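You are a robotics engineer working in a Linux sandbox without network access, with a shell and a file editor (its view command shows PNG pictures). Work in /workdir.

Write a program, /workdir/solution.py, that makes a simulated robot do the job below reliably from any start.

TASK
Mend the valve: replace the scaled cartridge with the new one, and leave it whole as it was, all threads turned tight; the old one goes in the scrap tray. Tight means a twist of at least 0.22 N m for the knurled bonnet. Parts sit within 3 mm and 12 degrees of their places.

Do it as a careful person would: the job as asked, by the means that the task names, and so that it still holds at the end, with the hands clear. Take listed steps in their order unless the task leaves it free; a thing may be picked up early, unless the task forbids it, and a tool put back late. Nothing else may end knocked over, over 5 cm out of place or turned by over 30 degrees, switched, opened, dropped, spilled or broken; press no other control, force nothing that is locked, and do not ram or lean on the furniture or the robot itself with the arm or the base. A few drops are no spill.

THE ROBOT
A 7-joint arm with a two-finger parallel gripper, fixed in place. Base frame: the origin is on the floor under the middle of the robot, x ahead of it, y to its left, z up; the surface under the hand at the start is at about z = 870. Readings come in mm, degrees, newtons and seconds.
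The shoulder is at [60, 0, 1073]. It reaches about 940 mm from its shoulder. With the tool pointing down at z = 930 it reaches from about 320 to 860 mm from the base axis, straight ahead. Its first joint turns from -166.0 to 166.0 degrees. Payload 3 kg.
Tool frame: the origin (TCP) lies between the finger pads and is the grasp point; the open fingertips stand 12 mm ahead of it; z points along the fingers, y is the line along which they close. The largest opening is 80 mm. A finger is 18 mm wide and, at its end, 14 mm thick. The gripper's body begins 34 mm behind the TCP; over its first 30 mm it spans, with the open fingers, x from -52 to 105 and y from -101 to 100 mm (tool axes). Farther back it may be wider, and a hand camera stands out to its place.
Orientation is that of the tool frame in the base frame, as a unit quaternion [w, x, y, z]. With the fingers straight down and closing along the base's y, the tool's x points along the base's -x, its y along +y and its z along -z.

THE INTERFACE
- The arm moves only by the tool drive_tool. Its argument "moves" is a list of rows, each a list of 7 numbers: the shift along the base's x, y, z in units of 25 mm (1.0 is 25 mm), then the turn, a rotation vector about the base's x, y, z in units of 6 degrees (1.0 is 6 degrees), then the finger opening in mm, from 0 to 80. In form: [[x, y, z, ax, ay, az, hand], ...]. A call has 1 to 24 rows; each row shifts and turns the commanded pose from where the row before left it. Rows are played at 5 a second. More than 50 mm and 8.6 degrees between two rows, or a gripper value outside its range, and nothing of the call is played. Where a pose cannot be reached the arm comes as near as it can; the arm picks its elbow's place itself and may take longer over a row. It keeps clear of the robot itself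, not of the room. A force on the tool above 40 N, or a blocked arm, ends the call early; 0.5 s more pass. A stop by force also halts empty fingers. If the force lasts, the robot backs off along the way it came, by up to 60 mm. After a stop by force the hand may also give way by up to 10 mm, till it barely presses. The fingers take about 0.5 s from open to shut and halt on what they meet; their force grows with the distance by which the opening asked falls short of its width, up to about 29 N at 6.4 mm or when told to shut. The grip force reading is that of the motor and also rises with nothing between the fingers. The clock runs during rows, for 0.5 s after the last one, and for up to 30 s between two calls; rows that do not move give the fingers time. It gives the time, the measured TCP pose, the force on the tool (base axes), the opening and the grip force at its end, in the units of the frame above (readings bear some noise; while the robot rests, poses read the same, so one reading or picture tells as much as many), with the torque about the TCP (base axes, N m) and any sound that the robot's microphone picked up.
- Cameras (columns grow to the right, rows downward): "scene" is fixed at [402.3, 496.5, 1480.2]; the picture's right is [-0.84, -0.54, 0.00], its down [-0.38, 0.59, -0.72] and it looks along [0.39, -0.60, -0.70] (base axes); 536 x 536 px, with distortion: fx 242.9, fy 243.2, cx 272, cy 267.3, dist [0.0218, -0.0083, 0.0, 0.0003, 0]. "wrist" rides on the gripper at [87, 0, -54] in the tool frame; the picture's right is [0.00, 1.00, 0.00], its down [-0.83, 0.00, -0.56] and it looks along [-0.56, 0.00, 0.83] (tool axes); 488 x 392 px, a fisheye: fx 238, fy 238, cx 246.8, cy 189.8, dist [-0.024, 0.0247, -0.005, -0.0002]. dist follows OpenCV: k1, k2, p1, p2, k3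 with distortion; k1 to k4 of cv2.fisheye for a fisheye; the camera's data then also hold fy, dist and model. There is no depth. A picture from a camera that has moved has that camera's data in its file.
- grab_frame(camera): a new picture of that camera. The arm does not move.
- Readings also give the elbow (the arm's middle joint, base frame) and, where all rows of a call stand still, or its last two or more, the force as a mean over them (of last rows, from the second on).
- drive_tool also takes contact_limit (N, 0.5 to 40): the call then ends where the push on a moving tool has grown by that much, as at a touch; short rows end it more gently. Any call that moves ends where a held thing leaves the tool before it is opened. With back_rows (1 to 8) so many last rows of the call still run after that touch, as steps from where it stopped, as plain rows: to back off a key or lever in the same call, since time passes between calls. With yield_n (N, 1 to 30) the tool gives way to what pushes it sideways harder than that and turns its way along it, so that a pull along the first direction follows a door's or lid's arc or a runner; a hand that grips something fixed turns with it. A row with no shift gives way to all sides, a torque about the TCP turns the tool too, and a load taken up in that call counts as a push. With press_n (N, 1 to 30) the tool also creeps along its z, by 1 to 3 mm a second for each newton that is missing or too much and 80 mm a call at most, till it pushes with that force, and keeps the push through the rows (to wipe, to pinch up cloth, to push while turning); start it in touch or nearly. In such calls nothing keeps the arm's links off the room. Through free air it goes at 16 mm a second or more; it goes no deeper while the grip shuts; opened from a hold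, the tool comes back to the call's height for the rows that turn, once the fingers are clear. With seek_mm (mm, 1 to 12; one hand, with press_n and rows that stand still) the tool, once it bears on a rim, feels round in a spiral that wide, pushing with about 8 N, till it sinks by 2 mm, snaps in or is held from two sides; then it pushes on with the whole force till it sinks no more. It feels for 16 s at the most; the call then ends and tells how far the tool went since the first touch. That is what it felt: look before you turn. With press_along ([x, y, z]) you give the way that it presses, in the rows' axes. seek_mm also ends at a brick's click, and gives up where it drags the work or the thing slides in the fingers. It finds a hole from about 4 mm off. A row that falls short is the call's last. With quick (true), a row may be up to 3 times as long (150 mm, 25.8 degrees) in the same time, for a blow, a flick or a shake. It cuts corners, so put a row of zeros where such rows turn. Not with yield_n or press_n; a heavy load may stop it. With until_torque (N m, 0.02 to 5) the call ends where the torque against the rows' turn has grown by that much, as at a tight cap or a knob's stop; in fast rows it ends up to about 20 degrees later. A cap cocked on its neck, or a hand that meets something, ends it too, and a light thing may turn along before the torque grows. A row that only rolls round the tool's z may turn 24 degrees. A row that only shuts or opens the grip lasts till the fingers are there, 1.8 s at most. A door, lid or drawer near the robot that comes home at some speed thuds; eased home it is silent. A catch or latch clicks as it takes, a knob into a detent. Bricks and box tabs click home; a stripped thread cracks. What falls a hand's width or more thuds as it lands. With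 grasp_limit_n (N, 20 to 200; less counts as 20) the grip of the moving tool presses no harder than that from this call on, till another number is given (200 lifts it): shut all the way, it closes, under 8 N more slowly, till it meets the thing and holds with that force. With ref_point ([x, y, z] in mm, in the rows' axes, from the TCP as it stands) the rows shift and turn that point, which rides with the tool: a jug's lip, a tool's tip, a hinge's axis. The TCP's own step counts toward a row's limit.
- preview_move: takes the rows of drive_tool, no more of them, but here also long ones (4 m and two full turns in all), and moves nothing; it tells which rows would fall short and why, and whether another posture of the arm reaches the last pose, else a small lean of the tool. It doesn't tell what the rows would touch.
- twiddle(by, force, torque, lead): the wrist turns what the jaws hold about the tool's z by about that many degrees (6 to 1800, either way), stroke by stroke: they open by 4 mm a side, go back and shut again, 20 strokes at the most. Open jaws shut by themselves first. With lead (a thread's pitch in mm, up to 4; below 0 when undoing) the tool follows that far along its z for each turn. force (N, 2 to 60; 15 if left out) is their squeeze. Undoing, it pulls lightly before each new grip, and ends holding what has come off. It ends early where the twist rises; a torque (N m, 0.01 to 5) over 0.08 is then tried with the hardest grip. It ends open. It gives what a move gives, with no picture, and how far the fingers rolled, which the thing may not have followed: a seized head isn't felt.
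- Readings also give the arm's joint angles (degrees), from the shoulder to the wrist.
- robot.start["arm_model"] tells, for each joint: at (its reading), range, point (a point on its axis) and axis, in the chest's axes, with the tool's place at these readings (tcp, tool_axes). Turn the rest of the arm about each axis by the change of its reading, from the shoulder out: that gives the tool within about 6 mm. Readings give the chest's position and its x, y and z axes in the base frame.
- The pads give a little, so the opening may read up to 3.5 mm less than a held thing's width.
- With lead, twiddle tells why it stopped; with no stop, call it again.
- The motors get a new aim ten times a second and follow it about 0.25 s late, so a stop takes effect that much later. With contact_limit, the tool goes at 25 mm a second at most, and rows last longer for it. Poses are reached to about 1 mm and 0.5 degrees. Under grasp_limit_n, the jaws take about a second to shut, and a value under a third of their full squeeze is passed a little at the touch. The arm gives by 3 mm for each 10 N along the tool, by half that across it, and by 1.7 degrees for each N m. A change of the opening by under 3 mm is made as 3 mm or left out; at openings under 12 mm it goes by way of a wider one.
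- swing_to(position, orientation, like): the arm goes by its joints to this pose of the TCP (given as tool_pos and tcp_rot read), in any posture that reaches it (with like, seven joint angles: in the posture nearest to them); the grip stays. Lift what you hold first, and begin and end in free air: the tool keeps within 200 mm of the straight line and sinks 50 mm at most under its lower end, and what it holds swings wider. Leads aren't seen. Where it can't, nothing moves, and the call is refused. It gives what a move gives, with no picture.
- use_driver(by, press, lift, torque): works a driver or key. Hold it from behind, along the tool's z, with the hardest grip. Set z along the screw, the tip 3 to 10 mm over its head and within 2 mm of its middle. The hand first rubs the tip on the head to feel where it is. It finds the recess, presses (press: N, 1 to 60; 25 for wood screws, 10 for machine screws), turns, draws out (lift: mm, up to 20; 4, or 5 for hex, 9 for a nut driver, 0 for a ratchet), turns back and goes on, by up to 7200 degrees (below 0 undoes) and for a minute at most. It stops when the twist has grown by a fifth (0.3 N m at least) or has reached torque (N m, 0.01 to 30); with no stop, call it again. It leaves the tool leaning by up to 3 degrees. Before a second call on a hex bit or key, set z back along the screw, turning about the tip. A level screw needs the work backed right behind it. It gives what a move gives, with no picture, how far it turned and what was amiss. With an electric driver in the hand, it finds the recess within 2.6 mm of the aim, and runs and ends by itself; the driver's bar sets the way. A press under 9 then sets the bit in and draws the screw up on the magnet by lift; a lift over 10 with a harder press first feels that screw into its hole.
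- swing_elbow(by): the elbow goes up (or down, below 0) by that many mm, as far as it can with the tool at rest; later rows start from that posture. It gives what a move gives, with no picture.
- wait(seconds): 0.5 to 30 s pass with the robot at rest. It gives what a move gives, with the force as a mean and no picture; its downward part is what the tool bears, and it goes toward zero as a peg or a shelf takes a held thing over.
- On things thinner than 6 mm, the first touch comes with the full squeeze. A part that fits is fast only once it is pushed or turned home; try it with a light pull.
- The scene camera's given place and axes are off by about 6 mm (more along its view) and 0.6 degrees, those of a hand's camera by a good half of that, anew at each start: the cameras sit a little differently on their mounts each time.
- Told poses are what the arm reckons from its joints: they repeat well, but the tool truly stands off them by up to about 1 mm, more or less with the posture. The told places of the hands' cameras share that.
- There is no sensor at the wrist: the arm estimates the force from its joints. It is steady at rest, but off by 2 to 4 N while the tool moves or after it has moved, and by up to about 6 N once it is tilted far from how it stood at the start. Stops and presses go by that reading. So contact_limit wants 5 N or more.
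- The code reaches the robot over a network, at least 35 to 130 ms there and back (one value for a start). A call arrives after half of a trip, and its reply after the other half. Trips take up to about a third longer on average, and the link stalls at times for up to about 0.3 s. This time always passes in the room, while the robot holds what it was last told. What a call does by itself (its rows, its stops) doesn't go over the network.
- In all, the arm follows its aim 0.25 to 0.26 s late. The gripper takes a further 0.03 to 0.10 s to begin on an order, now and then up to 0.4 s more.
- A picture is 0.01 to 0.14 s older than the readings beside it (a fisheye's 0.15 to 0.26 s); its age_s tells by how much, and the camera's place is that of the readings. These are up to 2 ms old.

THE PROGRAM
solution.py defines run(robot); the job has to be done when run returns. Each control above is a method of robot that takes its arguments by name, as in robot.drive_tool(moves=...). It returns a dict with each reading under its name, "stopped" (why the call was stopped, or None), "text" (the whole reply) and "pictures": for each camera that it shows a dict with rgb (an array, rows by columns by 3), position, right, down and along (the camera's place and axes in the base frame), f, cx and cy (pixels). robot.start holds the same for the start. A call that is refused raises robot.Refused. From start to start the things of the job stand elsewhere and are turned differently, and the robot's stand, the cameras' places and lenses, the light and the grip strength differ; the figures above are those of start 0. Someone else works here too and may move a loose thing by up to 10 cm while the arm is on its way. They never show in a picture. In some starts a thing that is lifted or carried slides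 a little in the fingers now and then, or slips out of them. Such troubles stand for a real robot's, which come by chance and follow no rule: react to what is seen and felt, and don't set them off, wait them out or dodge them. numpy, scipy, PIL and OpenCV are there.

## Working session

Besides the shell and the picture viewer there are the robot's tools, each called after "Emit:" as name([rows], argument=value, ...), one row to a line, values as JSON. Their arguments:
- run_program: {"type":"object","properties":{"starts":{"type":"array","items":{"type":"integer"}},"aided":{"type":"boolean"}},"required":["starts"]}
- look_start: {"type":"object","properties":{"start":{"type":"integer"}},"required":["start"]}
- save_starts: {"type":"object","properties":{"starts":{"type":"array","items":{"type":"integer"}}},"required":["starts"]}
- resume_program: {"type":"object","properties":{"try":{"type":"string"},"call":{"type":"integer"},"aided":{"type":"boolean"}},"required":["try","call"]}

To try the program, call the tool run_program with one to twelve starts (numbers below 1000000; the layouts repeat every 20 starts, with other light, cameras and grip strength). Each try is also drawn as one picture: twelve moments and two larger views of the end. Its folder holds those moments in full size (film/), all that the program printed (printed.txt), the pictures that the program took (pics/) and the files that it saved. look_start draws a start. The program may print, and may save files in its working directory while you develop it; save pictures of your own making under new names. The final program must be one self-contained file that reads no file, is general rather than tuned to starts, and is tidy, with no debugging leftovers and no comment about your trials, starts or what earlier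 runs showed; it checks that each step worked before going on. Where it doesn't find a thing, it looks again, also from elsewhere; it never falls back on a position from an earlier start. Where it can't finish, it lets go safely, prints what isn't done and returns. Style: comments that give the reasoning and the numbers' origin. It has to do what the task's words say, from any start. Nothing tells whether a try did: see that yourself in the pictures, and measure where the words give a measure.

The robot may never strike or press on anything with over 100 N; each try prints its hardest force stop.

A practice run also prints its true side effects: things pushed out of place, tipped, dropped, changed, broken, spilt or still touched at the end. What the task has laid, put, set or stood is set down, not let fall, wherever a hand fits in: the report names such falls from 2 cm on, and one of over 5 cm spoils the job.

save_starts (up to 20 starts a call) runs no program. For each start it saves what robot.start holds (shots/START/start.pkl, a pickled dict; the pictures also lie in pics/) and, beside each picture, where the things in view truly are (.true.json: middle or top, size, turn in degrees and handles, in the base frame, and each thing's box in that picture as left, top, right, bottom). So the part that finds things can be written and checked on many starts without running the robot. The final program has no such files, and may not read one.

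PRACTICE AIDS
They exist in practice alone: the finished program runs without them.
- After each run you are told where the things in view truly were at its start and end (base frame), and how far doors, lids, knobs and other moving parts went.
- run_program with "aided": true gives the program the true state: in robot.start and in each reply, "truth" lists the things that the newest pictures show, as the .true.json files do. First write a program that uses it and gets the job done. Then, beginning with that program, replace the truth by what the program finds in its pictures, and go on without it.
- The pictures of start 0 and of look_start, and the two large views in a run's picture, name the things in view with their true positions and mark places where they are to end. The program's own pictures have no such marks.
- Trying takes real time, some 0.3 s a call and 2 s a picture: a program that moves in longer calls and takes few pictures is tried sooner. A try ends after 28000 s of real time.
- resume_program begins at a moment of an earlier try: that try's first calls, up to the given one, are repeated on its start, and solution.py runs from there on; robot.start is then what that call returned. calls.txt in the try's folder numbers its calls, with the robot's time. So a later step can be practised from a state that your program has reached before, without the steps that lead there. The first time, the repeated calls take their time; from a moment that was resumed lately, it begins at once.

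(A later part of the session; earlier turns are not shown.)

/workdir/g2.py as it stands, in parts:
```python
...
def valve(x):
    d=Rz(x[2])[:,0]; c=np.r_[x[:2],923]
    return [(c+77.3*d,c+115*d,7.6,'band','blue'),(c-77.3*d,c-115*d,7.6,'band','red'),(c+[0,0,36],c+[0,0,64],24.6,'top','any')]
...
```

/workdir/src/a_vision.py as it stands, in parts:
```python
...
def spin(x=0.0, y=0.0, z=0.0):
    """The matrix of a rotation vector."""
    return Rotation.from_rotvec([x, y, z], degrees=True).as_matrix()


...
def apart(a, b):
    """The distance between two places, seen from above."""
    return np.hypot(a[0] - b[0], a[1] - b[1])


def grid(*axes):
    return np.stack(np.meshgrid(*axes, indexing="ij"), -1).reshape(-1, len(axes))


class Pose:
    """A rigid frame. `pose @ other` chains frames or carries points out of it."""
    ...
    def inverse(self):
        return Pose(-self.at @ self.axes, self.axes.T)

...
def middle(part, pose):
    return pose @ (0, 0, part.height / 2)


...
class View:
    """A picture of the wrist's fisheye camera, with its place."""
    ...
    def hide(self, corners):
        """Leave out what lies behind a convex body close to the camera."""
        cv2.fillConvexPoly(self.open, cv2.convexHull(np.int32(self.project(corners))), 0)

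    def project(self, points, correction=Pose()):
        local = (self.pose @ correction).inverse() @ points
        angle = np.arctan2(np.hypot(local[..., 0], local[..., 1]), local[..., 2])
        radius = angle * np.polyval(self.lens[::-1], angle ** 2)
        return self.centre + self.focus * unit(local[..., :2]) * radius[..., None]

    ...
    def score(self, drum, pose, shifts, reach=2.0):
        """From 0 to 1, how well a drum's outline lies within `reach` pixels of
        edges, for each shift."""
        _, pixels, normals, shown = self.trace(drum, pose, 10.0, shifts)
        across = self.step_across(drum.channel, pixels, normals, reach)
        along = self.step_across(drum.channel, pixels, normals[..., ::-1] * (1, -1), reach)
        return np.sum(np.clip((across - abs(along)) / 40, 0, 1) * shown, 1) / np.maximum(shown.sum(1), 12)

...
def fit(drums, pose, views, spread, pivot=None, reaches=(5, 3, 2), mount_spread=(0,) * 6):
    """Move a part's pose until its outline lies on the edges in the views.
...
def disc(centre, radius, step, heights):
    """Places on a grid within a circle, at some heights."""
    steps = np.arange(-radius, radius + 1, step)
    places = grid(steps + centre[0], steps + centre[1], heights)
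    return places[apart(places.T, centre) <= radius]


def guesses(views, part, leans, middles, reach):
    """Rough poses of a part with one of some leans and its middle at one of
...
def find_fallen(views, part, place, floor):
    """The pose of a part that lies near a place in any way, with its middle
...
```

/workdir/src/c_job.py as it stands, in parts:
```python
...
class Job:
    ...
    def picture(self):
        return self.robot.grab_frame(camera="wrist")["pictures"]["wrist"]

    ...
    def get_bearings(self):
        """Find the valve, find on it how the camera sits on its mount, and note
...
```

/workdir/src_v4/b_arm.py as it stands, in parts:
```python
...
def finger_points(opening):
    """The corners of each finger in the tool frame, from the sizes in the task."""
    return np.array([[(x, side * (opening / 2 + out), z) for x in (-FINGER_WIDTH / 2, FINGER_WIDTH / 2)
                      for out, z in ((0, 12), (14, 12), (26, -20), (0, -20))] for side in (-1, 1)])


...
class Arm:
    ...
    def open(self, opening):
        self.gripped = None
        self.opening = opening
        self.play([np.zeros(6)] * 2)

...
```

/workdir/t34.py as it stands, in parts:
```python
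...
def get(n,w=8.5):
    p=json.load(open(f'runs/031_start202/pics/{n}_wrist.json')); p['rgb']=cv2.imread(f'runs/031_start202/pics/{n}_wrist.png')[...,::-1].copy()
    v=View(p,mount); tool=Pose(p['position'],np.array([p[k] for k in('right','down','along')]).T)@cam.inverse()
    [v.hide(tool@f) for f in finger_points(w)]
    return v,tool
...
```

View /tmp/v224.png

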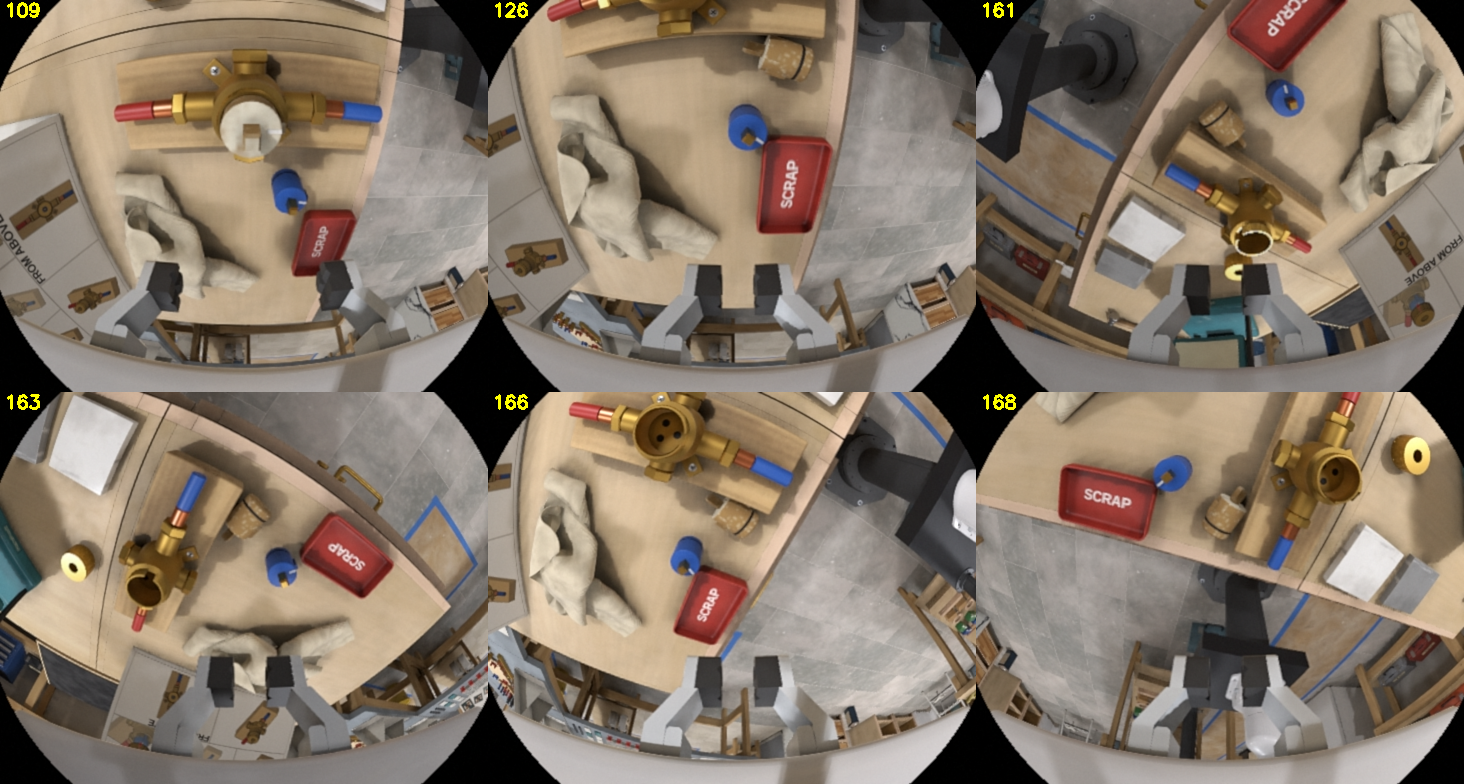

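```bash
cd /workdir && cat runs/040_start224/pics/161_wrist.json; echo; ls runs/040_start224/pics | grep 'wrist.png' | sed 's/_wrist.png//' | tr '\n' ' '; cp -r src src_v5; wc -l src/*; cat tab.py | head -30
```

```text
{"position": [516.1, 360.9, 1147.6], "right": [0.8085, 0.5885, 0.0039], "down": [0.4842, -0.669, 0.5639], "along": [0.3344, -0.4541, -0.8259], "f": 238.0, "cx": 246.8, "cy": 189.8, "fy": 238.0, "dist": [-0.024, 0.0247, -0.005, -0.0002], "model": "fisheye", "age_s": 0.176}
000 002 004 007 009 012 015 017 020 033 102 104 106 109 126 129 131 134 137 139 142 144 148 150 153 156 158 161 163 166 168 175 177 179 182 184 186 188 195 197 199 202 204 206 208 215 217 219 222 224 226 228 234 236 238 243 250 253 264 266 268 273 280 283 388 390 392 394 397 399 401 405 408 410 413 415 417 419 423 425 427 429 433 435 437 439 445 447 450 452 454 456 460 462 465 468 470 472 474 477 480 482 484 487 489 491 493 500 502 504 506 508 510 516 519 521 523 525 527 531 533 535 538 541 543 545 548 550 552 554 558 560 562 564 567 569 571 573 580 582 585 587 589 592 594 596 598 602 604 606 608 611 613 615 617 621 623 625 627   581 src/a_vision.py
  166 src/b_arm.py
  744 src/c_job.py
  124 src/z_dev.py
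 1615 total
import json,pickle
for i in range(20):
    s=pickle.load(open(f'shots/{i}/start.pkl','rb'))
    T={}
    for c in ('scene','wrist'):
        for t in json.load(open(f'shots/{i}/pics/000_{c}.true.json'))['things']:
            T[t['name']+(str(t.get('centre')) if t['name']=='stone sample' else '')]=t
    print(i,s['tool_pos'],s['tcp_rot'],s['pictures']['scene']['position'],s['pictures']['scene']['rgb'].shape,s['pictures']['wrist']['rgb'].shape, s['pictures']['wrist']['f'],s['chest position'])
    for n,t in sorted(T.items()):
        if n.startswith('stone'): continue
        print('    ',n,t.get('centre',t.get('top')),t.get('size'),t.get('yaw'),t.get('foot_top_z'))
```

View /tmp/sheet_040_start222.png

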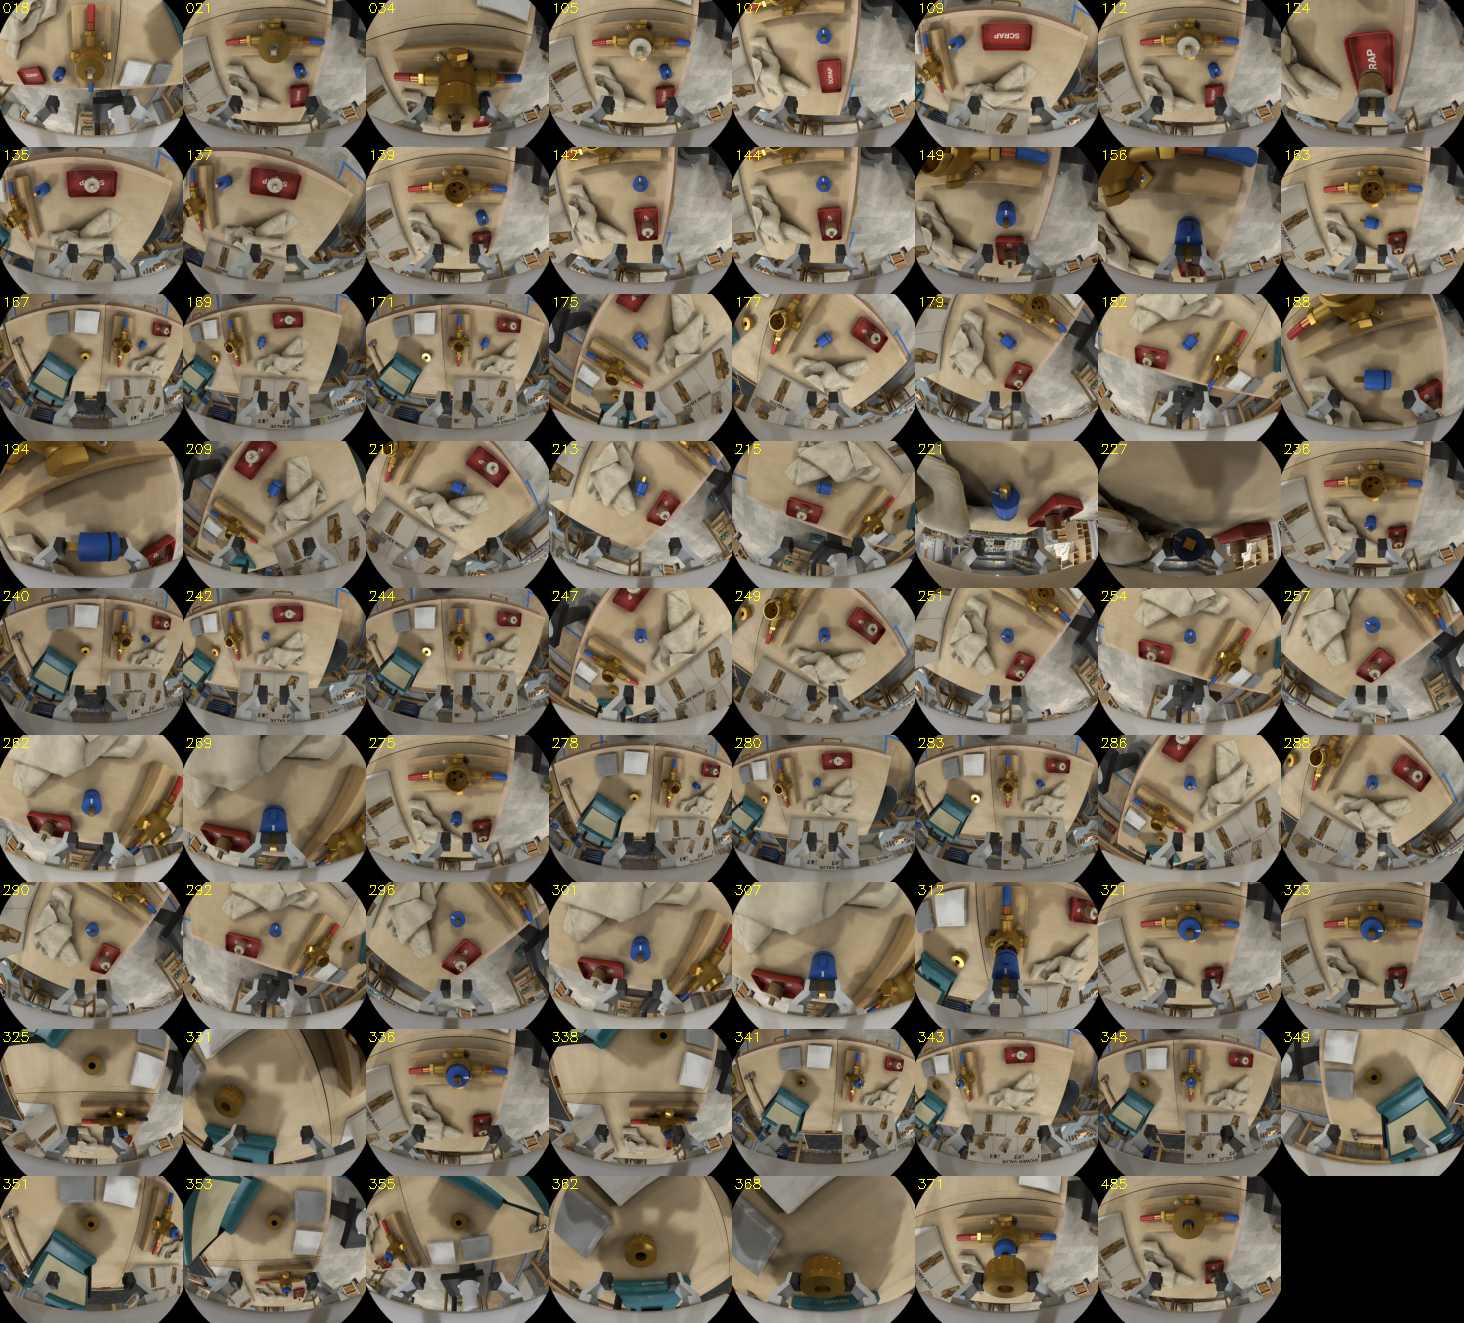

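```bash
cd /workdir && cat > rec.py <<'EOF'
"""Rebuild a Job's state from the pictures of a try (development only)."""
import json, glob, os, cv2, numpy as np
def load(run, n):
    d = json.load(open(f'/workdir/runs/{run}/pics/{n:03d}_wrist.json'))
    d['rgb'] = cv2.imread(f'/workdir/runs/{run}/pics/{n:03d}_wrist.png')[..., ::-1].copy()
    return d
def numbers(run):
    return sorted(int(os.path.basename(f)[:3]) for f in glob.glob(f'/workdir/runs/{run}/pics/*_wrist.png'))[1:]
def tool_of(S, pic):
    cam = S.Pose(pic['position'], np.array([pic[k] for k in ('right', 'down', 'along')]).T)
    a = np.radians(34.0)
    mount = S.Pose((87, 0, -54), np.array([[0, 1, 0], [-np.cos(a), 0, -np.sin(a)], [-np.sin(a), 0, np.cos(a)]]).T)
    return cam @ mount.inverse()
def view(S, job, run, n, w=30):
    pic = load(run, n); v = S.View(pic, job.mount); t = tool_of(S, pic)
    for f in S.finger_points(w): v.hide(t @ f)
    return v
class Fake:
    Refused = RuntimeError
    start = dict(tcp_rot=[0, 0, 1, 0], tool_pos=[500, 0, 1200], grip_width=80)
    def preview_move(self, moves): return ''
def job_from(S, run):
    job = S.Job(Fake()); it = iter(numbers(run))
    job.picture = lambda: load(run, next(it))
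    job.go_high = job.travel = lambda *a: None
    job.look = lambda: S.View(job.picture(), job.mount)
    S.Job.get_bearings(job)
    for k in ('picture', 'go_high', 'travel', 'look'): delattr(job, k)
    return job
EOF
cat > t40.py <<'EOF'
import rec, numpy as np, final_v2 as S, time
run='040_start224'
job=rec.job_from(S,run)
print(job.valve.at, job.valve.yaw, job.mount.at, job.tray.at, job.seen[S.NEW].at)
N=rec.numbers(run)
tools={n:rec.tool_of(S,rec.load(run,n)) for n in N}
i=0
while i<len(N)-3:
    g=N[i:i+4]
    if all(abs(tools[n].at[2]-(S.LOOK_HEIGHT+35))<4 for n in g):
        place=np.r_[tools[g[0]].at[:2],888]
        views=[rec.view(S,job,run,n,30 if n<390 else 66) for n in g]
        sup=[]
        f0=S.fit
        def f(*a,**k):
            r=f0(*a,**k); sup.append(r); return r
        S.fit=f
        t=time.time(); p=S.find_fallen(views,S.OLD,place,S.BENCH+8); S.fit=f0
        b=max(sup,key=lambda r:r.support,default=None)
        print(g,np.round(place), p and (np.round(S.middle(S.OLD,p),1), np.round(p.axes[:,2],2)), b and round(b.support,2), b and np.round(S.middle(S.OLD,b.pose)), round(time.time()-t,1))
        i+=4
    else: i+=1
EOF
python3 t40.py
```

```text
[655.74286896 225.29127247 870.        ] 179.95718511561589 [-2.33148356 -1.36741681  1.59536391] [545.90301514 439.21054077 874.        ] [610.74286896 330.29127247 870.        ]
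[137, 139, 142, 144] [603. 360. 888.] None 0.3 [592. 369. 889.] 6.8
[161, 163, 166, 168] [568. 290. 888.] (array([566.2, 291.5, 888.6]), array([ 0.96, -0.28, -0.04])) 0.54 [566. 291. 889.] 11.4
[182, 184, 186, 188] [567. 291. 888.] (array([566.2, 291.3, 888.3]), array([ 0.96, -0.27, -0.04])) 0.54 [566. 291. 888.] 11.4
[202, 204, 206, 208] [566. 292. 888.] (array([566.2, 291.5, 888.5]), array([ 0.96, -0.27, -0.04])) 0.54 [566. 292. 889.] 11.4
[222, 224, 226, 228] [567. 292. 888.] (array([566.1, 291.4, 888.2]), array([ 0.96, -0.27, -0.03])) 0.55 [566. 291. 888.] 11.3
[394, 397, 399, 401] [568. 291. 888.] None 0.38 [568. 292. 896.] 11.7
[413, 415, 417, 419] [567. 291. 888.] None 0.38 [575. 295. 883.] 11.7
[423, 425, 427, 429] [611. 332. 888.] None 0.14 [613. 338. 880.] 11.0
[433, 435, 437, 439] [601. 285. 888.] None 0.38 [578. 290. 895.] 11.6
[450, 452, 454, 456] [579. 290. 888.] None 0.39 [565. 295. 882.] 11.5
[468, 470, 472, 474] [567. 291. 888.] None 0.38 [568. 290. 885.] 11.4
[477, 480, 482, 484] [612. 332. 888.] None 0.15 [618. 336. 882.] 11.1
[487, 489, 491, 493] [601. 282. 888.] None 0.4 [578. 290. 893.] 11.7
[504, 506, 508, 510] [579. 289. 888.] None 0.39 [567. 294. 886.] 11.5
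[521, 523, 525, 527] [567. 294. 888.] None 0.38 [567. 295. 885.] 11.5
[538, 541, 543, 545] [567. 291. 888.] None 0.38 [570. 292. 895.] 11.4
[548, 550, 552, 554] [611. 332. 888.] None 0.15 [614. 337. 879.] 10.8
[558, 560, 562, 564] [602. 286. 888.] None 0.37 [578. 288. 908.] 11.6
[567, 569, 571, 573] [658. 227. 888.] None 0.24 [669. 205. 912.] 11.3
[592, 594, 596, 598] [567. 290. 888.] None 0.36 [568. 292. 896.] 11.5
[602, 604, 606, 608] [611. 329. 888.] None 0.2 [597. 307. 900.] 11.2
[611, 613, 615, 617] [602. 287. 888.] None 0.36 [581. 290. 898.] 11.2
[621, 623, 625, 627] [658. 226. 888.] None 0.26 [670. 206. 913.] 11.2
```

```bash
cd /workdir && python3 - <<'EOF'
import cv2, numpy as np, glob
def m(ns, out):
    ims=[]
    for n in ns:
        f=glob.glob(f'runs/040_start224/pics/{n:03d}_wrist.png')[0]
        im=cv2.imread(f); cv2.putText(im,str(n),(4,16),0,0.6,(0,255,255),2); ims.append(im)
    cv2.imwrite(out,np.vstack([np.hstack(ims[i:i+3]) for i in range(0,len(ims),3)]))
m([394,397,399,401,250,253],'/tmp/v224b.png')
EOF
```

```text
(no output)
```

View /tmp/v224b.png

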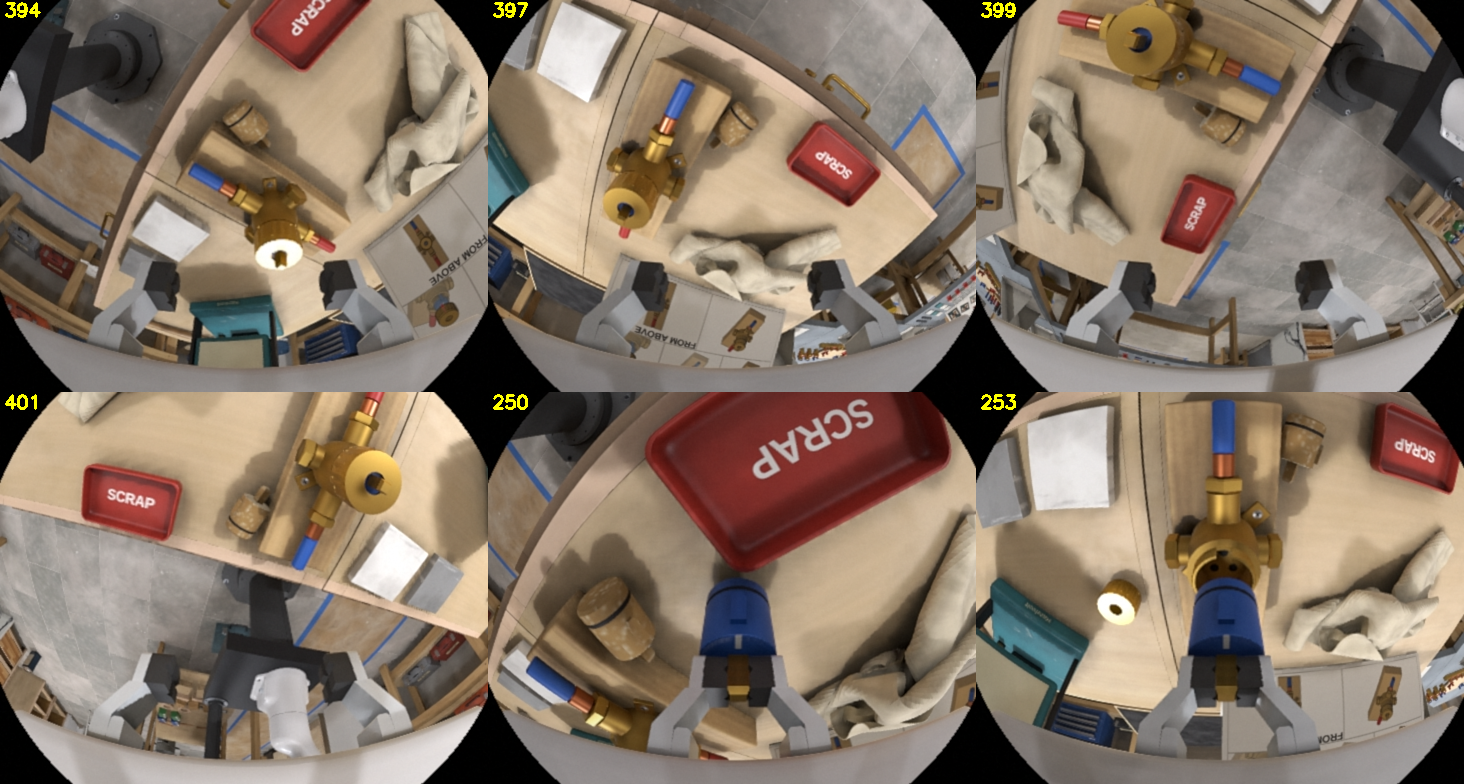

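```bash
cd /workdir && cat > t41.py <<'EOF'
import rec, numpy as np, final_v2 as S, time, pickle
from itertools import islice
run='040_start224'
job=rec.job_from(S,run)
truth=S.Pose((566.2,291.4,888),S.spin(z=-15.5)@S.spin(y=90))@S.Pose((0,0,-21))
for g,w in (([161,163,166,168],30),([394,397,399,401],80),([468,470,472,474],80)):
    views=[rec.view(S,job,run,n,w) for n in g]
    P=S.OLD
    r=S.fit([P.body,*P.marks],truth,views,(5,5,5,15,15,0),truth@S.Pose((0,0,21)),(6,4,3,2))
    print(g,'at truth',round(r.support,2),np.round(S.middle(P,r.pose),1),[round(float(v.score(P.body,truth,np.zeros((1,3)),3)[0]),2) for v in views])
    place=np.array([567,291,888.]);floor=878
    heights = max(place[2], floor) + np.arange(-24, 25, 6)
    for p in islice(S.guesses(views,P,range(0,91,18),S.disc(place,24,4,heights[heights>floor]),3),16):
        sc=sum(v.score(P.body,p,np.zeros((1,3)),3)[0] for v in views)
        out=[]
        for one in (p,p@S.Pose((0,0,42),S.spin(y=180))):
            r=S.fit([P.body,*P.marks],one,views,(5,5,5,15,15,0),one@S.Pose((0,0,21)),(6,4,3,2)); out.append(round(r.support,2))
        print('   ',np.round(S.middle(P,p)),np.round(p.axes[:,2],2),round(sc,2),out)
EOF
python3 t41.py
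```

```text
[161, 163, 166, 168] at truth 0.53 [566.3 291.5 888.6] [0.61, 0.51, 0.47, 0.65]
    [571. 295. 882.] [ 0.22 -0.22  0.95] 2.58 [np.float32(0.35), np.float32(0.38)]
    [567. 291. 882.] [-0.92  0.25  0.31] 2.36 [np.float32(0.38), np.float32(0.53)]
    [563. 287. 912.] [-0.57 -0.15  0.81] 2.33 [np.float32(0.3), np.float32(0.28)]
    [567. 287. 900.] [ 0.27 -0.15  0.95] 2.31 [np.float32(0.34), np.float32(0.4)]
    [567. 295. 894.] [ 0.97 -0.26  0.  ] 2.29 [np.float32(0.55), np.float32(0.33)]
    [567. 295. 882.] [0.25 0.92 0.31] 2.29 [np.float32(0.26), np.float32(0.25)]
    [567. 295. 894.] [ 0.15 -0.57  0.81] 2.28 [np.float32(0.34), np.float32(0.35)]
    [567. 291. 888.] [0.59 0.   0.81] 2.27 [np.float32(0.34), np.float32(0.34)]
    [571. 291. 900.] [-0.27 -0.15  0.95] 2.26 [np.float32(0.36), np.float32(0.3)]
    [559. 291. 906.] [-0.7   0.4   0.59] 2.26 [np.float32(0.21), np.float32(0.25)]
    [579. 291. 888.] [-0.78  0.21  0.59] 2.21 [np.float32(0.33), np.float32(0.29)]
    [571. 287. 882.] [ 0.92 -0.25  0.31] 2.2 [np.float32(0.35), np.float32(0.32)]
    [563. 295. 882.] [-0.25 -0.92  0.31] 2.19 [np.float32(0.35), np.float32(0.24)]
    [563. 291. 912.] [ 0.92 -0.25  0.31] 2.19 [np.float32(0.29), np.float32(0.23)]
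    [575. 295. 906.] [0.22 0.22 0.95] 2.17 [np.float32(0.27), np.float32(0.28)]
    [571. 291. 882.] [-0.   -0.59  0.81] 2.17 [np.float32(0.35), np.float32(0.31)]
[394, 397, 399, 401] at truth 0.54 [565.9 291.6 888.4] [0.56, 0.39, 0.42, 0.56]
    [567. 299. 888.] [ 0.22 -0.22  0.95] 2.57 [np.float32(0.38), np.float32(0.36)]
    [571. 299. 882.] [0.25 0.92 0.31] 2.57 [np.float32(0.24), np.float32(0.28)]
    [575. 295. 894.] [0.25 0.92 0.31] 2.47 [np.float32(0.21), np.float32(0.29)]
    [575. 299. 888.] [-0.51 -0.29  0.81] 2.4 [np.float32(0.37), np.float32(0.27)]
    [563. 291. 900.] [0.   0.95 0.31] 2.37 [np.float32(0.24), np.float32(0.32)]
    [575. 291. 894.] [-0.81  0.    0.59] 2.35 [np.float32(0.31), np.float32(0.26)]
    [567. 295. 894.] [-0.42 -0.42  0.81] 2.34 [np.float32(0.32), np.float32(0.25)]
    [563. 291. 912.] [-0.3  -0.08  0.95] 2.3 [np.float32(0.25), np.float32(0.27)]
    [567. 291. 894.] [0.27 0.15 0.95] 2.26 [np.float32(0.41), np.float32(0.4)]
    [563. 295. 882.] [0.51 0.29 0.81] 2.24 [np.float32(0.28), np.float32(0.36)]
    [567. 291. 888.] [0.25 0.92 0.31] 2.24 [np.float32(0.31), np.float32(0.22)]
    [575. 295. 888.] [-0.25 -0.92  0.31] 2.23 [np.float32(0.3), np.float32(0.24)]
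    [575. 299. 882.] [-0.15 -0.57  0.81] 2.23 [np.float32(0.38), np.float32(0.33)]
    [571. 295. 900.] [-0.25 -0.92  0.31] 2.22 [np.float32(0.27), np.float32(0.23)]
    [571. 295. 906.] [ 0.22 -0.22  0.95] 2.22 [np.float32(0.31), np.float32(0.33)]
    [547. 299. 882.] [0.   0.95 0.31] 2.2 [np.float32(0.24), np.float32(0.26)]
[468, 470, 472, 474] at truth 0.49 [566.  291.7 888.7] [0.58, 0.36, 0.38, 0.49]
    [567. 299. 888.] [ 0.22 -0.22  0.95] 2.59 [np.float32(0.37), np.float32(0.35)]
    [571. 299. 882.] [0.25 0.92 0.31] 2.52 [np.float32(0.22), np.float32(0.29)]
    [567. 295. 894.] [0.25 0.92 0.31] 2.51 [np.float32(0.25), np.float32(0.26)]
    [575. 299. 888.] [-0.57 -0.15  0.81] 2.41 [np.float32(0.35), np.float32(0.29)]
    [567. 295. 900.] [-0.22 -0.22  0.95] 2.34 [np.float32(0.31), np.float32(0.33)]
    [567. 295. 906.] [0.25 0.92 0.31] 2.29 [np.float32(0.25), np.float32(0.25)]
    [583. 291. 894.] [-0.57 -0.15  0.81] 2.28 [np.float32(0.32), np.float32(0.3)]
    [563. 295. 894.] [0.57 0.15 0.81] 2.28 [np.float32(0.34), np.float32(0.36)]
    [563. 291. 912.] [-0.3  -0.08  0.95] 2.26 [np.float32(0.3), np.float32(0.28)]
    [567. 295. 894.] [-0.4  -0.7   0.59] 2.23 [np.float32(0.25), np.float32(0.26)]
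    [567. 295. 888.] [0.15 0.27 0.95] 2.22 [np.float32(0.38), np.float32(0.38)]
    [575. 295. 882.] [-0.15 -0.27  0.95] 2.2 [np.float32(0.34), np.float32(0.34)]
    [575. 295. 888.] [-0.25 -0.92  0.31] 2.19 [np.float32(0.3), np.float32(0.22)]
    [579. 291. 906.] [-0.81  0.    0.59] 2.18 [np.float32(0.32), np.float32(0.25)]
    [579. 291. 900.] [ 0.57 -0.15  0.81] 2.15 [np.float32(0.3), np.float32(0.29)]
    [547. 299. 882.] [0.   0.95 0.31] 2.13 [np.float32(0.25), np.float32(0.28)]
```

```bash
cd /workdir && nproc && grep -l find_fallen t*.py; python3 - <<'EOF'
import glob,re,collections
c=collections.Counter()
for f in glob.glob('runs/*/log.txt'):
    n=len(re.findall(r'>> examine',open(f).read()))
    if n: c[f.split('/')[1]]=n
print(sum(c.values()),sorted(c.items()))
EOF
grep -A14 -m1 '>> examine' runs/025_*/log.txt | cut -c1-200 | head -30
```

```text
2
t33.py
t40.py
210 [('020_start10', 3), ('020_start11', 5), ('020_start12', 3), ('020_start13', 3), ('020_start14', 3), ('020_start17', 5), ('021_start0', 5), ('021_start1', 4), ('021_start2', 4), ('021_start3', 4), ('022_start15', 2), ('022_start16', 7), ('022_start4', 2), ('022_start5', 3), ('022_start6', 3), ('022_start7', 3), ('022_start8', 3), ('022_start9', 3), ('024_start2', 5), ('024_start6', 5), ('024_start9', 10), ('025_start13', 7), ('025_start2', 9), ('025_start6', 26), ('026_start10', 2), ('026_start12', 1), ('026_start18', 2), ('026_start19', 1), ('027_start13', 5), ('028_start16', 4), ('028_start5', 2), ('028_start6', 5), ('028_start7', 4), ('029_start100', 3), ('029_start103', 4), ('029_start107', 3), ('029_start114', 3), ('030_start101', 7), ('030_start104', 9), ('030_start111', 17), ('030_start117', 9), ('033_start202', 1), ('034_start205', 1)]
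runs/025_start13/log.txt:>> examine old cartridge [560.0, 202.0, 894.0]
runs/025_start13/log.txt-#117 t160.0 10r  [559.7, 202.3, 1108.9] h-61.0 l0.1 F [0.1, 0.1, 1.1] Mz 0.06 w 14.1 K[705,6,884]-34/0 S[557,201,900]-107/0 N[519,241,900]-103/0 V[605,126,920]-90 
runs/025_start13/log.txt-#118 t160.9 2r  [560.1, 201.1, 1095.6] h-61.0 l0.1 F [-0.5, 1.5, 1.4] Mz 0.04 w 14.1 K[705,6,884]-34/0 S[557,201,900]-107/0 N[519,241,900]-103/0 V[605,126,920]-90 
runs/025_start13/log.txt-#119 PIC 20 K[705,6,884]-34/0 S[557,201,900]-107/0 N[519,241,900]-103/0 V[605,126,920]-90
runs/025_start13/log.txt-#120 t164.1 13r  [560.7, 200.9, 1094.5] h22.7 l0.4 F [0.6, 0.9, 0.7] Mz 0.03 w 14.1 K[705,6,884]-34/0 S[557,201,900]-107/0 N[519,241,900]-103/0 V[605,126,920]-90 
runs/025_start13/log.txt-#121 PIC 21 K[705,6,884]-34/0 S[557,201,900]-107/0 N[519,241,900]-103/0 V[605,126,920]-90
runs/025_start13/log.txt-#122 t167.3 13r  [559.9, 202.1, 1094.8] h107.0 l0.0 F [0.5, 1.2, 0.9] Mz -0.17 w 14.1 K[705,6,884]-34/0 S[557,201,900]-107/0 N[519,241,900]-103/0 V[605,126,920]-90 
runs/025_start13/log.txt-#123 PIC 22 K[705,6,884]-34/0 S[557,201,900]-107/0 N[519,241,900]-103/0 V[605,126,920]-90
runs/025_start13/log.txt-#124 t170.6 13r  [559.2, 202.8, 1094.7] h190.8 l0.1 F [0.7, -0.1, 0.4] Mz -0.16 w 14.1 K[705,6,884]-34/0 S[557,201,900]-107/0 N[519,241,900]-103/0 V[605,126,920]-90 
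runs/025_start13/log.txt-#125 PIC 23 K[705,6,884]-34/0 S[557,201,900]-107/0 N[519,241,900]-103/0 V[605,126,920]-90
runs/025_start13/log.txt-<< examine <[557.9, 199.5, 870.0] yaw 57.8 lean 0.0> 
runs/025_start13/log.txt-<< locate <[557.9, 199.5, 870.0] yaw 57.8 lean 0.0> 
runs/025_start13/log.txt->> handiest old cartridge .
runs/025_start13/log.txt-!! handiest there is no room for the hand to take the old cartridge
runs/025_start13/log.txt-!! scrap_old_cartridge there is no room for the hand to take the old cartridge
--
runs/025_start2/log.txt:>> examine old cartridge [652.0, 446.0, 894.0]
runs/025_start2/log.txt-#137 t197.0 9r  [640.6, 438.0, 1110.3] h-46.8 l0.3 F [2.6, -0.1, 2.0] Mz -0.15 w 13.9 K[693,101,884]-41/0 S[645,450,886]-130/90 N[512,316,900]-9/0 V[606,226,920]-90 
runs/025_start2/log.txt-#138 t198.0 2r  [640.5, 438.0, 1095.2] h-46.8 l0.4 F [1.6, 0.0, 2.3] Mz -0.05 w 13.9 K[693,101,884]-41/0 S[645,450,886]-130/90 N[512,316,900]-9/0 V[606,226,920]-90 
runs/025_start2/log.txt-#139 PIC 23 K[693,101,884]-41/0 S[645,450,886]-130/90 N[512,316,900]-9/0 V[606,226,920]-90
runs/025_start2/log.txt-#140 t201.3 13r  [640.8, 438.0, 1095.2] h37.7 l0.3 F [1.4, 0.5, 2.1] Mz -0.05 w 13.9 K[693,101,884]-41/0 S[645,450,886]-130/90 N[512,316,900]-9/0 V[606,226,920]-90 
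runs/025_start2/log.txt-#141 PIC 24 K[693,101,884]-41/0 S[645,450,886]-130/90 N[512,316,900]-9/0 V[606,226,920]-90
runs/025_start2/log.txt-#142 t204.6 13r  [640.6, 437.8, 1095.0] h120.9 l0.1 F [0.2, -1.0, 2.0] Mz -0.17 w 13.9 K[693,101,884]-41/0 S[645,450,886]-130/90 N[512,316,900]-9/0 V[606,226,920]-90 
runs/025_start2/log.txt-#143 PIC 25 K[693,101,884]-41/0 S[645,450,886]-130/90 N[512,316,900]-9/0 V[606,226,920]-90
runs/025_start2/log.txt-#144 t207.9 13r  [641.3, 437.9, 1095.3] h205.8 l0.1 F [0.4, -2.6, 0.7] Mz -0.1 w 13.9 K[693,101,884]-41/0 S[645,450,886]-130/90 N[512,316,900]-9/0 V[606,226,920]-90 
runs/025_start2/log.txt-#145 PIC 26 K[693,101,884]-41/0 S[645,450,886]-130/90 N[512,316,900]-9/0 V[606,226,920]-90
runs/025_start2/log.txt-<< examine <[647.6, 446.2, 920.0] yaw 134.7 lean 151.8> 
runs/025_start2/log.txt-<< locate <[647.6, 446.2, 920.0] yaw 134.7 lean 151.8> 
runs/025_start2/log.txt->> handiest old cartridge .
runs/025_start2/log.txt-<< handiest Grasp<[638.9, 458.5, 891.8] yaw -54.8 lean 180.0> h 125 
```

```bash
cd /workdir && cat > t42.py <<'EOF'
import os; os.environ['OMP_NUM_THREADS']=os.environ['OPENBLAS_NUM_THREADS']='1'
import glob,re,pickle,numpy as np,final_v2 as S,sys,cv2
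cv2.setNumThreads(1)
from itertools import islice
from multiprocessing import Pool
PARTS={p.name:p for p in (S.OLD,S.NEW,S.BONNET)}
TN={'old cartridge':'scaled cartridge','new cartridge':'new cartridge','bonnet':'knurled bonnet'}
def cases():
    out=[]
    for f in sorted(glob.glob('runs/*/log.txt')):
        txt=open(f).read()
        for m in re.finditer(r'>> examine ([a-z ]+) \[([^\]]*)\]\n(.*?)(<<|!!) examine',txt,re.S):
            pics=[int(x) for x in re.findall(r'PIC (\d+)',m.group(3))]
            if len(pics)>=3: out.append((f.split('/')[1],m.group(1),np.array(eval('['+m.group(2)+']')),pics))
    return out
def views_of(run,pics):
    vs=[]
    for n in pics:
        d=pickle.load(open(f'runs/{run}/{n:02d}.pkl','rb'))
        v=S.View(d['pic'],S.Pose(*d['mount']))
        for f in S.finger_points(d.get('w',30)): v.hide(S.Pose(*d['tool'])@f)
        vs.append(v)
    return vs,d
def work(c):
    run,name,place,pics=c; P=PARTS[name]
    try: views,d=views_of(run,pics)
    except Exception as e: return None
    t=d['truth'].get(TN[name])
    if not t: return None
    floor=S.NECK_TOP if S.apart(place,d['valve'][0])<40 else S.BENCH+8
    heights=max(place[2],floor)+np.arange(-24,25,6)
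    fam={'free':islice(S.guesses(views,P,range(0,91,18),S.disc(place,24,4,heights[heights>floor]),3),8),
         'lying':islice(S.guesses(views,P,[90],S.disc(place,24,3,[S.BENCH+2+P.radius]),2),5),
         'standing':islice(S.guesses(views,P,[0],S.disc(place,24,3,[S.BENCH+2+P.height/2]),2),2)}
    res={}
    for k,g in fam.items():
        res[k]=[]
        for pose in g:
            fs=[S.fit([P.body,*P.marks],one,views,(5,5,5,15,15,0),one@S.Pose((0,0,P.height/2)),(6,4,3,2)) for one in (pose,pose@S.Pose((0,0,P.height),S.spin(y=180)))]
            res[k].append([(float(r.support),r.pose.at,r.pose.axes) for r in fs])
    return c,t,floor,res
if __name__=='__main__':
    C=cases(); print(len(C),flush=True)
    with Pool(2) as p: R=[r for r in p.imap(work,C) if r]
    pickle.dump(R,open('fallen.pkl','wb')); print(len(R))
EOF
nohup python3 t42.py > t42.out 2>&1 &
sleep 5; cat t42.out; python3 - <<'EOF'
import pickle
d=pickle.load(open('/workdir/runs/025_start2/26.pkl','rb'))
print(d['truth']['scaled cartridge'], d['truth']['shower valve'])
EOF
```

```text
194
{'name': 'scaled cartridge', 'centre': [645.0, 450.0, 886.0], 'size': [35.0, 38.0, 61.0], 'yaw': -130.0, 'tilt': 90, 'foot_top_z': [861.0, 912.0]} {'name': 'shower valve', 'centre': [606.0, 226.0, 920.0], 'size': [92.0, 240.0, 100.0], 'yaw': -90.0, 'tilt': 0, 'foot_top_z': [870.0, 970.0]}
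```

```bash
cd /workdir && cat > t43.py <<'EOF'
import rec, numpy as np, final_v2 as S, cv2
run='040_start224'
job=rec.job_from(S,run)
ims=[]
for n in (250,163):
    v=rec.view(S,job,run,n); im=cv2.resize(np.uint8(v.rgb[...,::-1]),None,fx=3,fy=3,interpolation=cv2.INTER_CUBIC)
    for h,c in ((0,(255,255,255)),(30,(0,255,0)),(38,(0,0,255))):
        pts=np.vstack([S.grid(np.arange(-120,121,4),[-46,46],[h]),S.grid([-120,120],np.arange(-46,47,4),[h])])
        for p in v.project(job.valve@pts): cv2.circle(im,tuple(np.int32((p+.5)*3)),1,c,-1)
    ims.append(im[500:1150,0:750] if n==250 else im[100:750,250:1000])
cv2.imwrite('/tmp/blk.png',np.hstack(ims))
EOF
python3 t43.py
```

```text
(no output)
```

View /tmp/blk.png

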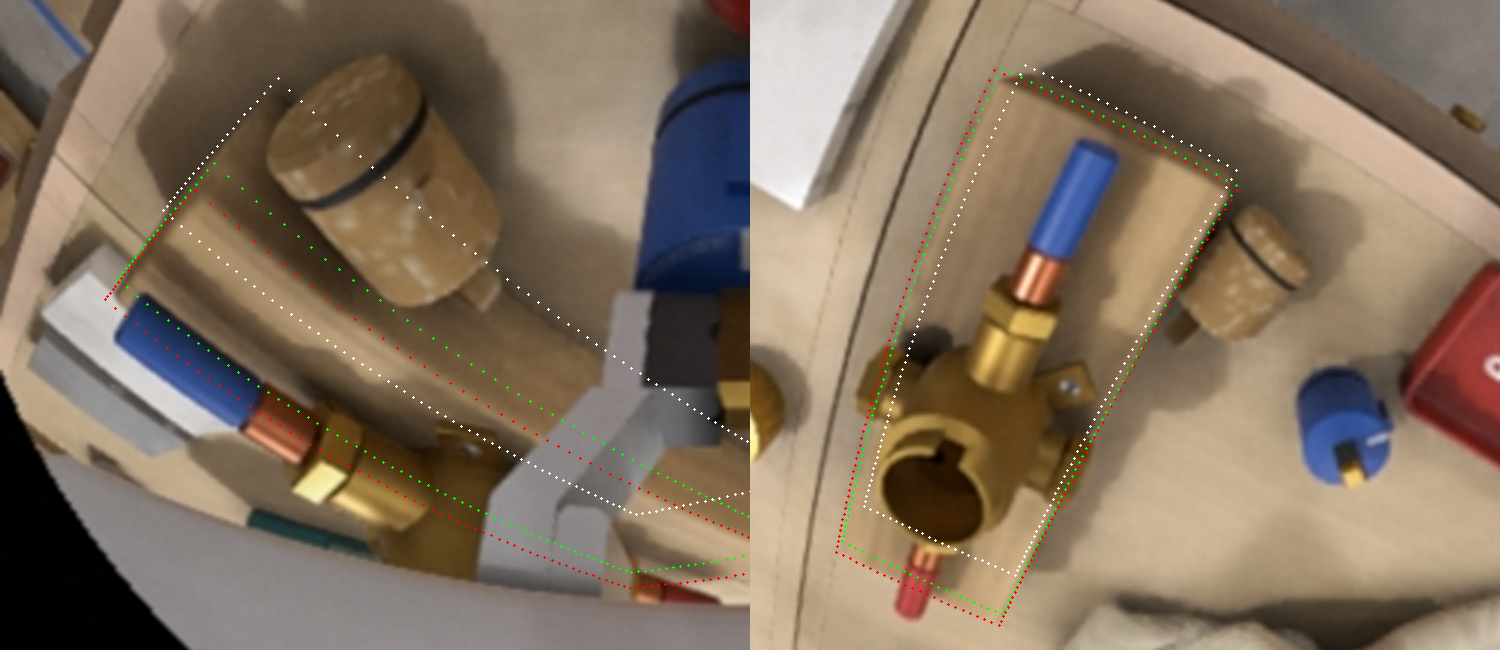

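```bash
cd /workdir && cat > t44.py <<'EOF'
import os; os.environ['OMP_NUM_THREADS']=os.environ['OPENBLAS_NUM_THREADS']='1'
import rec, numpy as np, final_v2 as S, pickle, glob, time
jobs={}
for run in sorted(os.path.basename(r) for r in glob.glob('runs/039_*')+glob.glob('runs/040_*')):
    try:
        j=rec.job_from(S,run)
        jobs[run]=dict(valve=(j.valve.at,j.valve.axes),tray=(j.tray.at,j.tray.axes),new=j.seen[S.NEW].at,clutter=j.clutter.__dict__,mount=(j.mount.at,j.mount.axes))
        print(run,np.round(j.valve.at),np.round(j.tray.at),np.round(j.seen[S.NEW].at),flush=True)
    except Exception as e: print(run,'ERR',e)
pickle.dump(jobs,open('jobs.pkl','wb'))
EOF
timeout 560 python3 t44.py; cat t42.out
```

```text
039_start210 [604. 225. 870.] [529. 460. 874.] [509. 350. 870.]
039_start211 [504. 226. 870.] [420. 474. 874.] [414. 331. 870.]
039_start212 [604. 125. 870.] [557. 312. 874.] [449. 260. 870.]
039_start213 [605. 126. 870.] [501. 381. 874.] [520. 241. 870.]
039_start214 [555. 176. 870.] [465. 424. 874.] [455. 261. 870.]
039_start215 [605. 276. 870.] [579. 424. 874.] [470. 421. 870.]
039_start216 [556. 175. 870.] [505. 371. 874.] [406. 335. 870.]
039_start217 [554. 225. 870.] [551. 360. 874.] [454. 310. 870.]
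039_start218 [653. 126. 870.] [554. 405. 874.] [653. 311. 870.]
039_start219 [654. 125. 870.] [574. 390. 874.] [569. 225. 870.]
040_start220 [653. 175. 870.] [656. 310. 874.] [543. 295. 870.]
040_start221 [605. 175. 870.] [504. 425. 874.] [630. 365. 870.]
040_start222 [604. 226. 870.] [508. 469. 874.] [529. 331. 870.]
040_start223 [603. 225. 870.] [499. 505. 874.] [468. 365. 870.]
040_start224 [656. 225. 870.] [546. 439. 874.] [611. 330. 870.]
040_start225 [604. 225. 870.] [520. 463. 874.] [529. 320. 870.]
040_start226 [705. 227. 870.] [622. 496. 874.] [685. 312. 870.]
040_start227 [605. 175. 870.] [496. 405. 874.] [505. 280. 870.]
040_start228 [605.  75. 870.] [515. 292. 874.] [465. 180. 870.]
040_start229 [556. 175. 870.] [472. 423. 874.] [461. 290. 870.]
194
```

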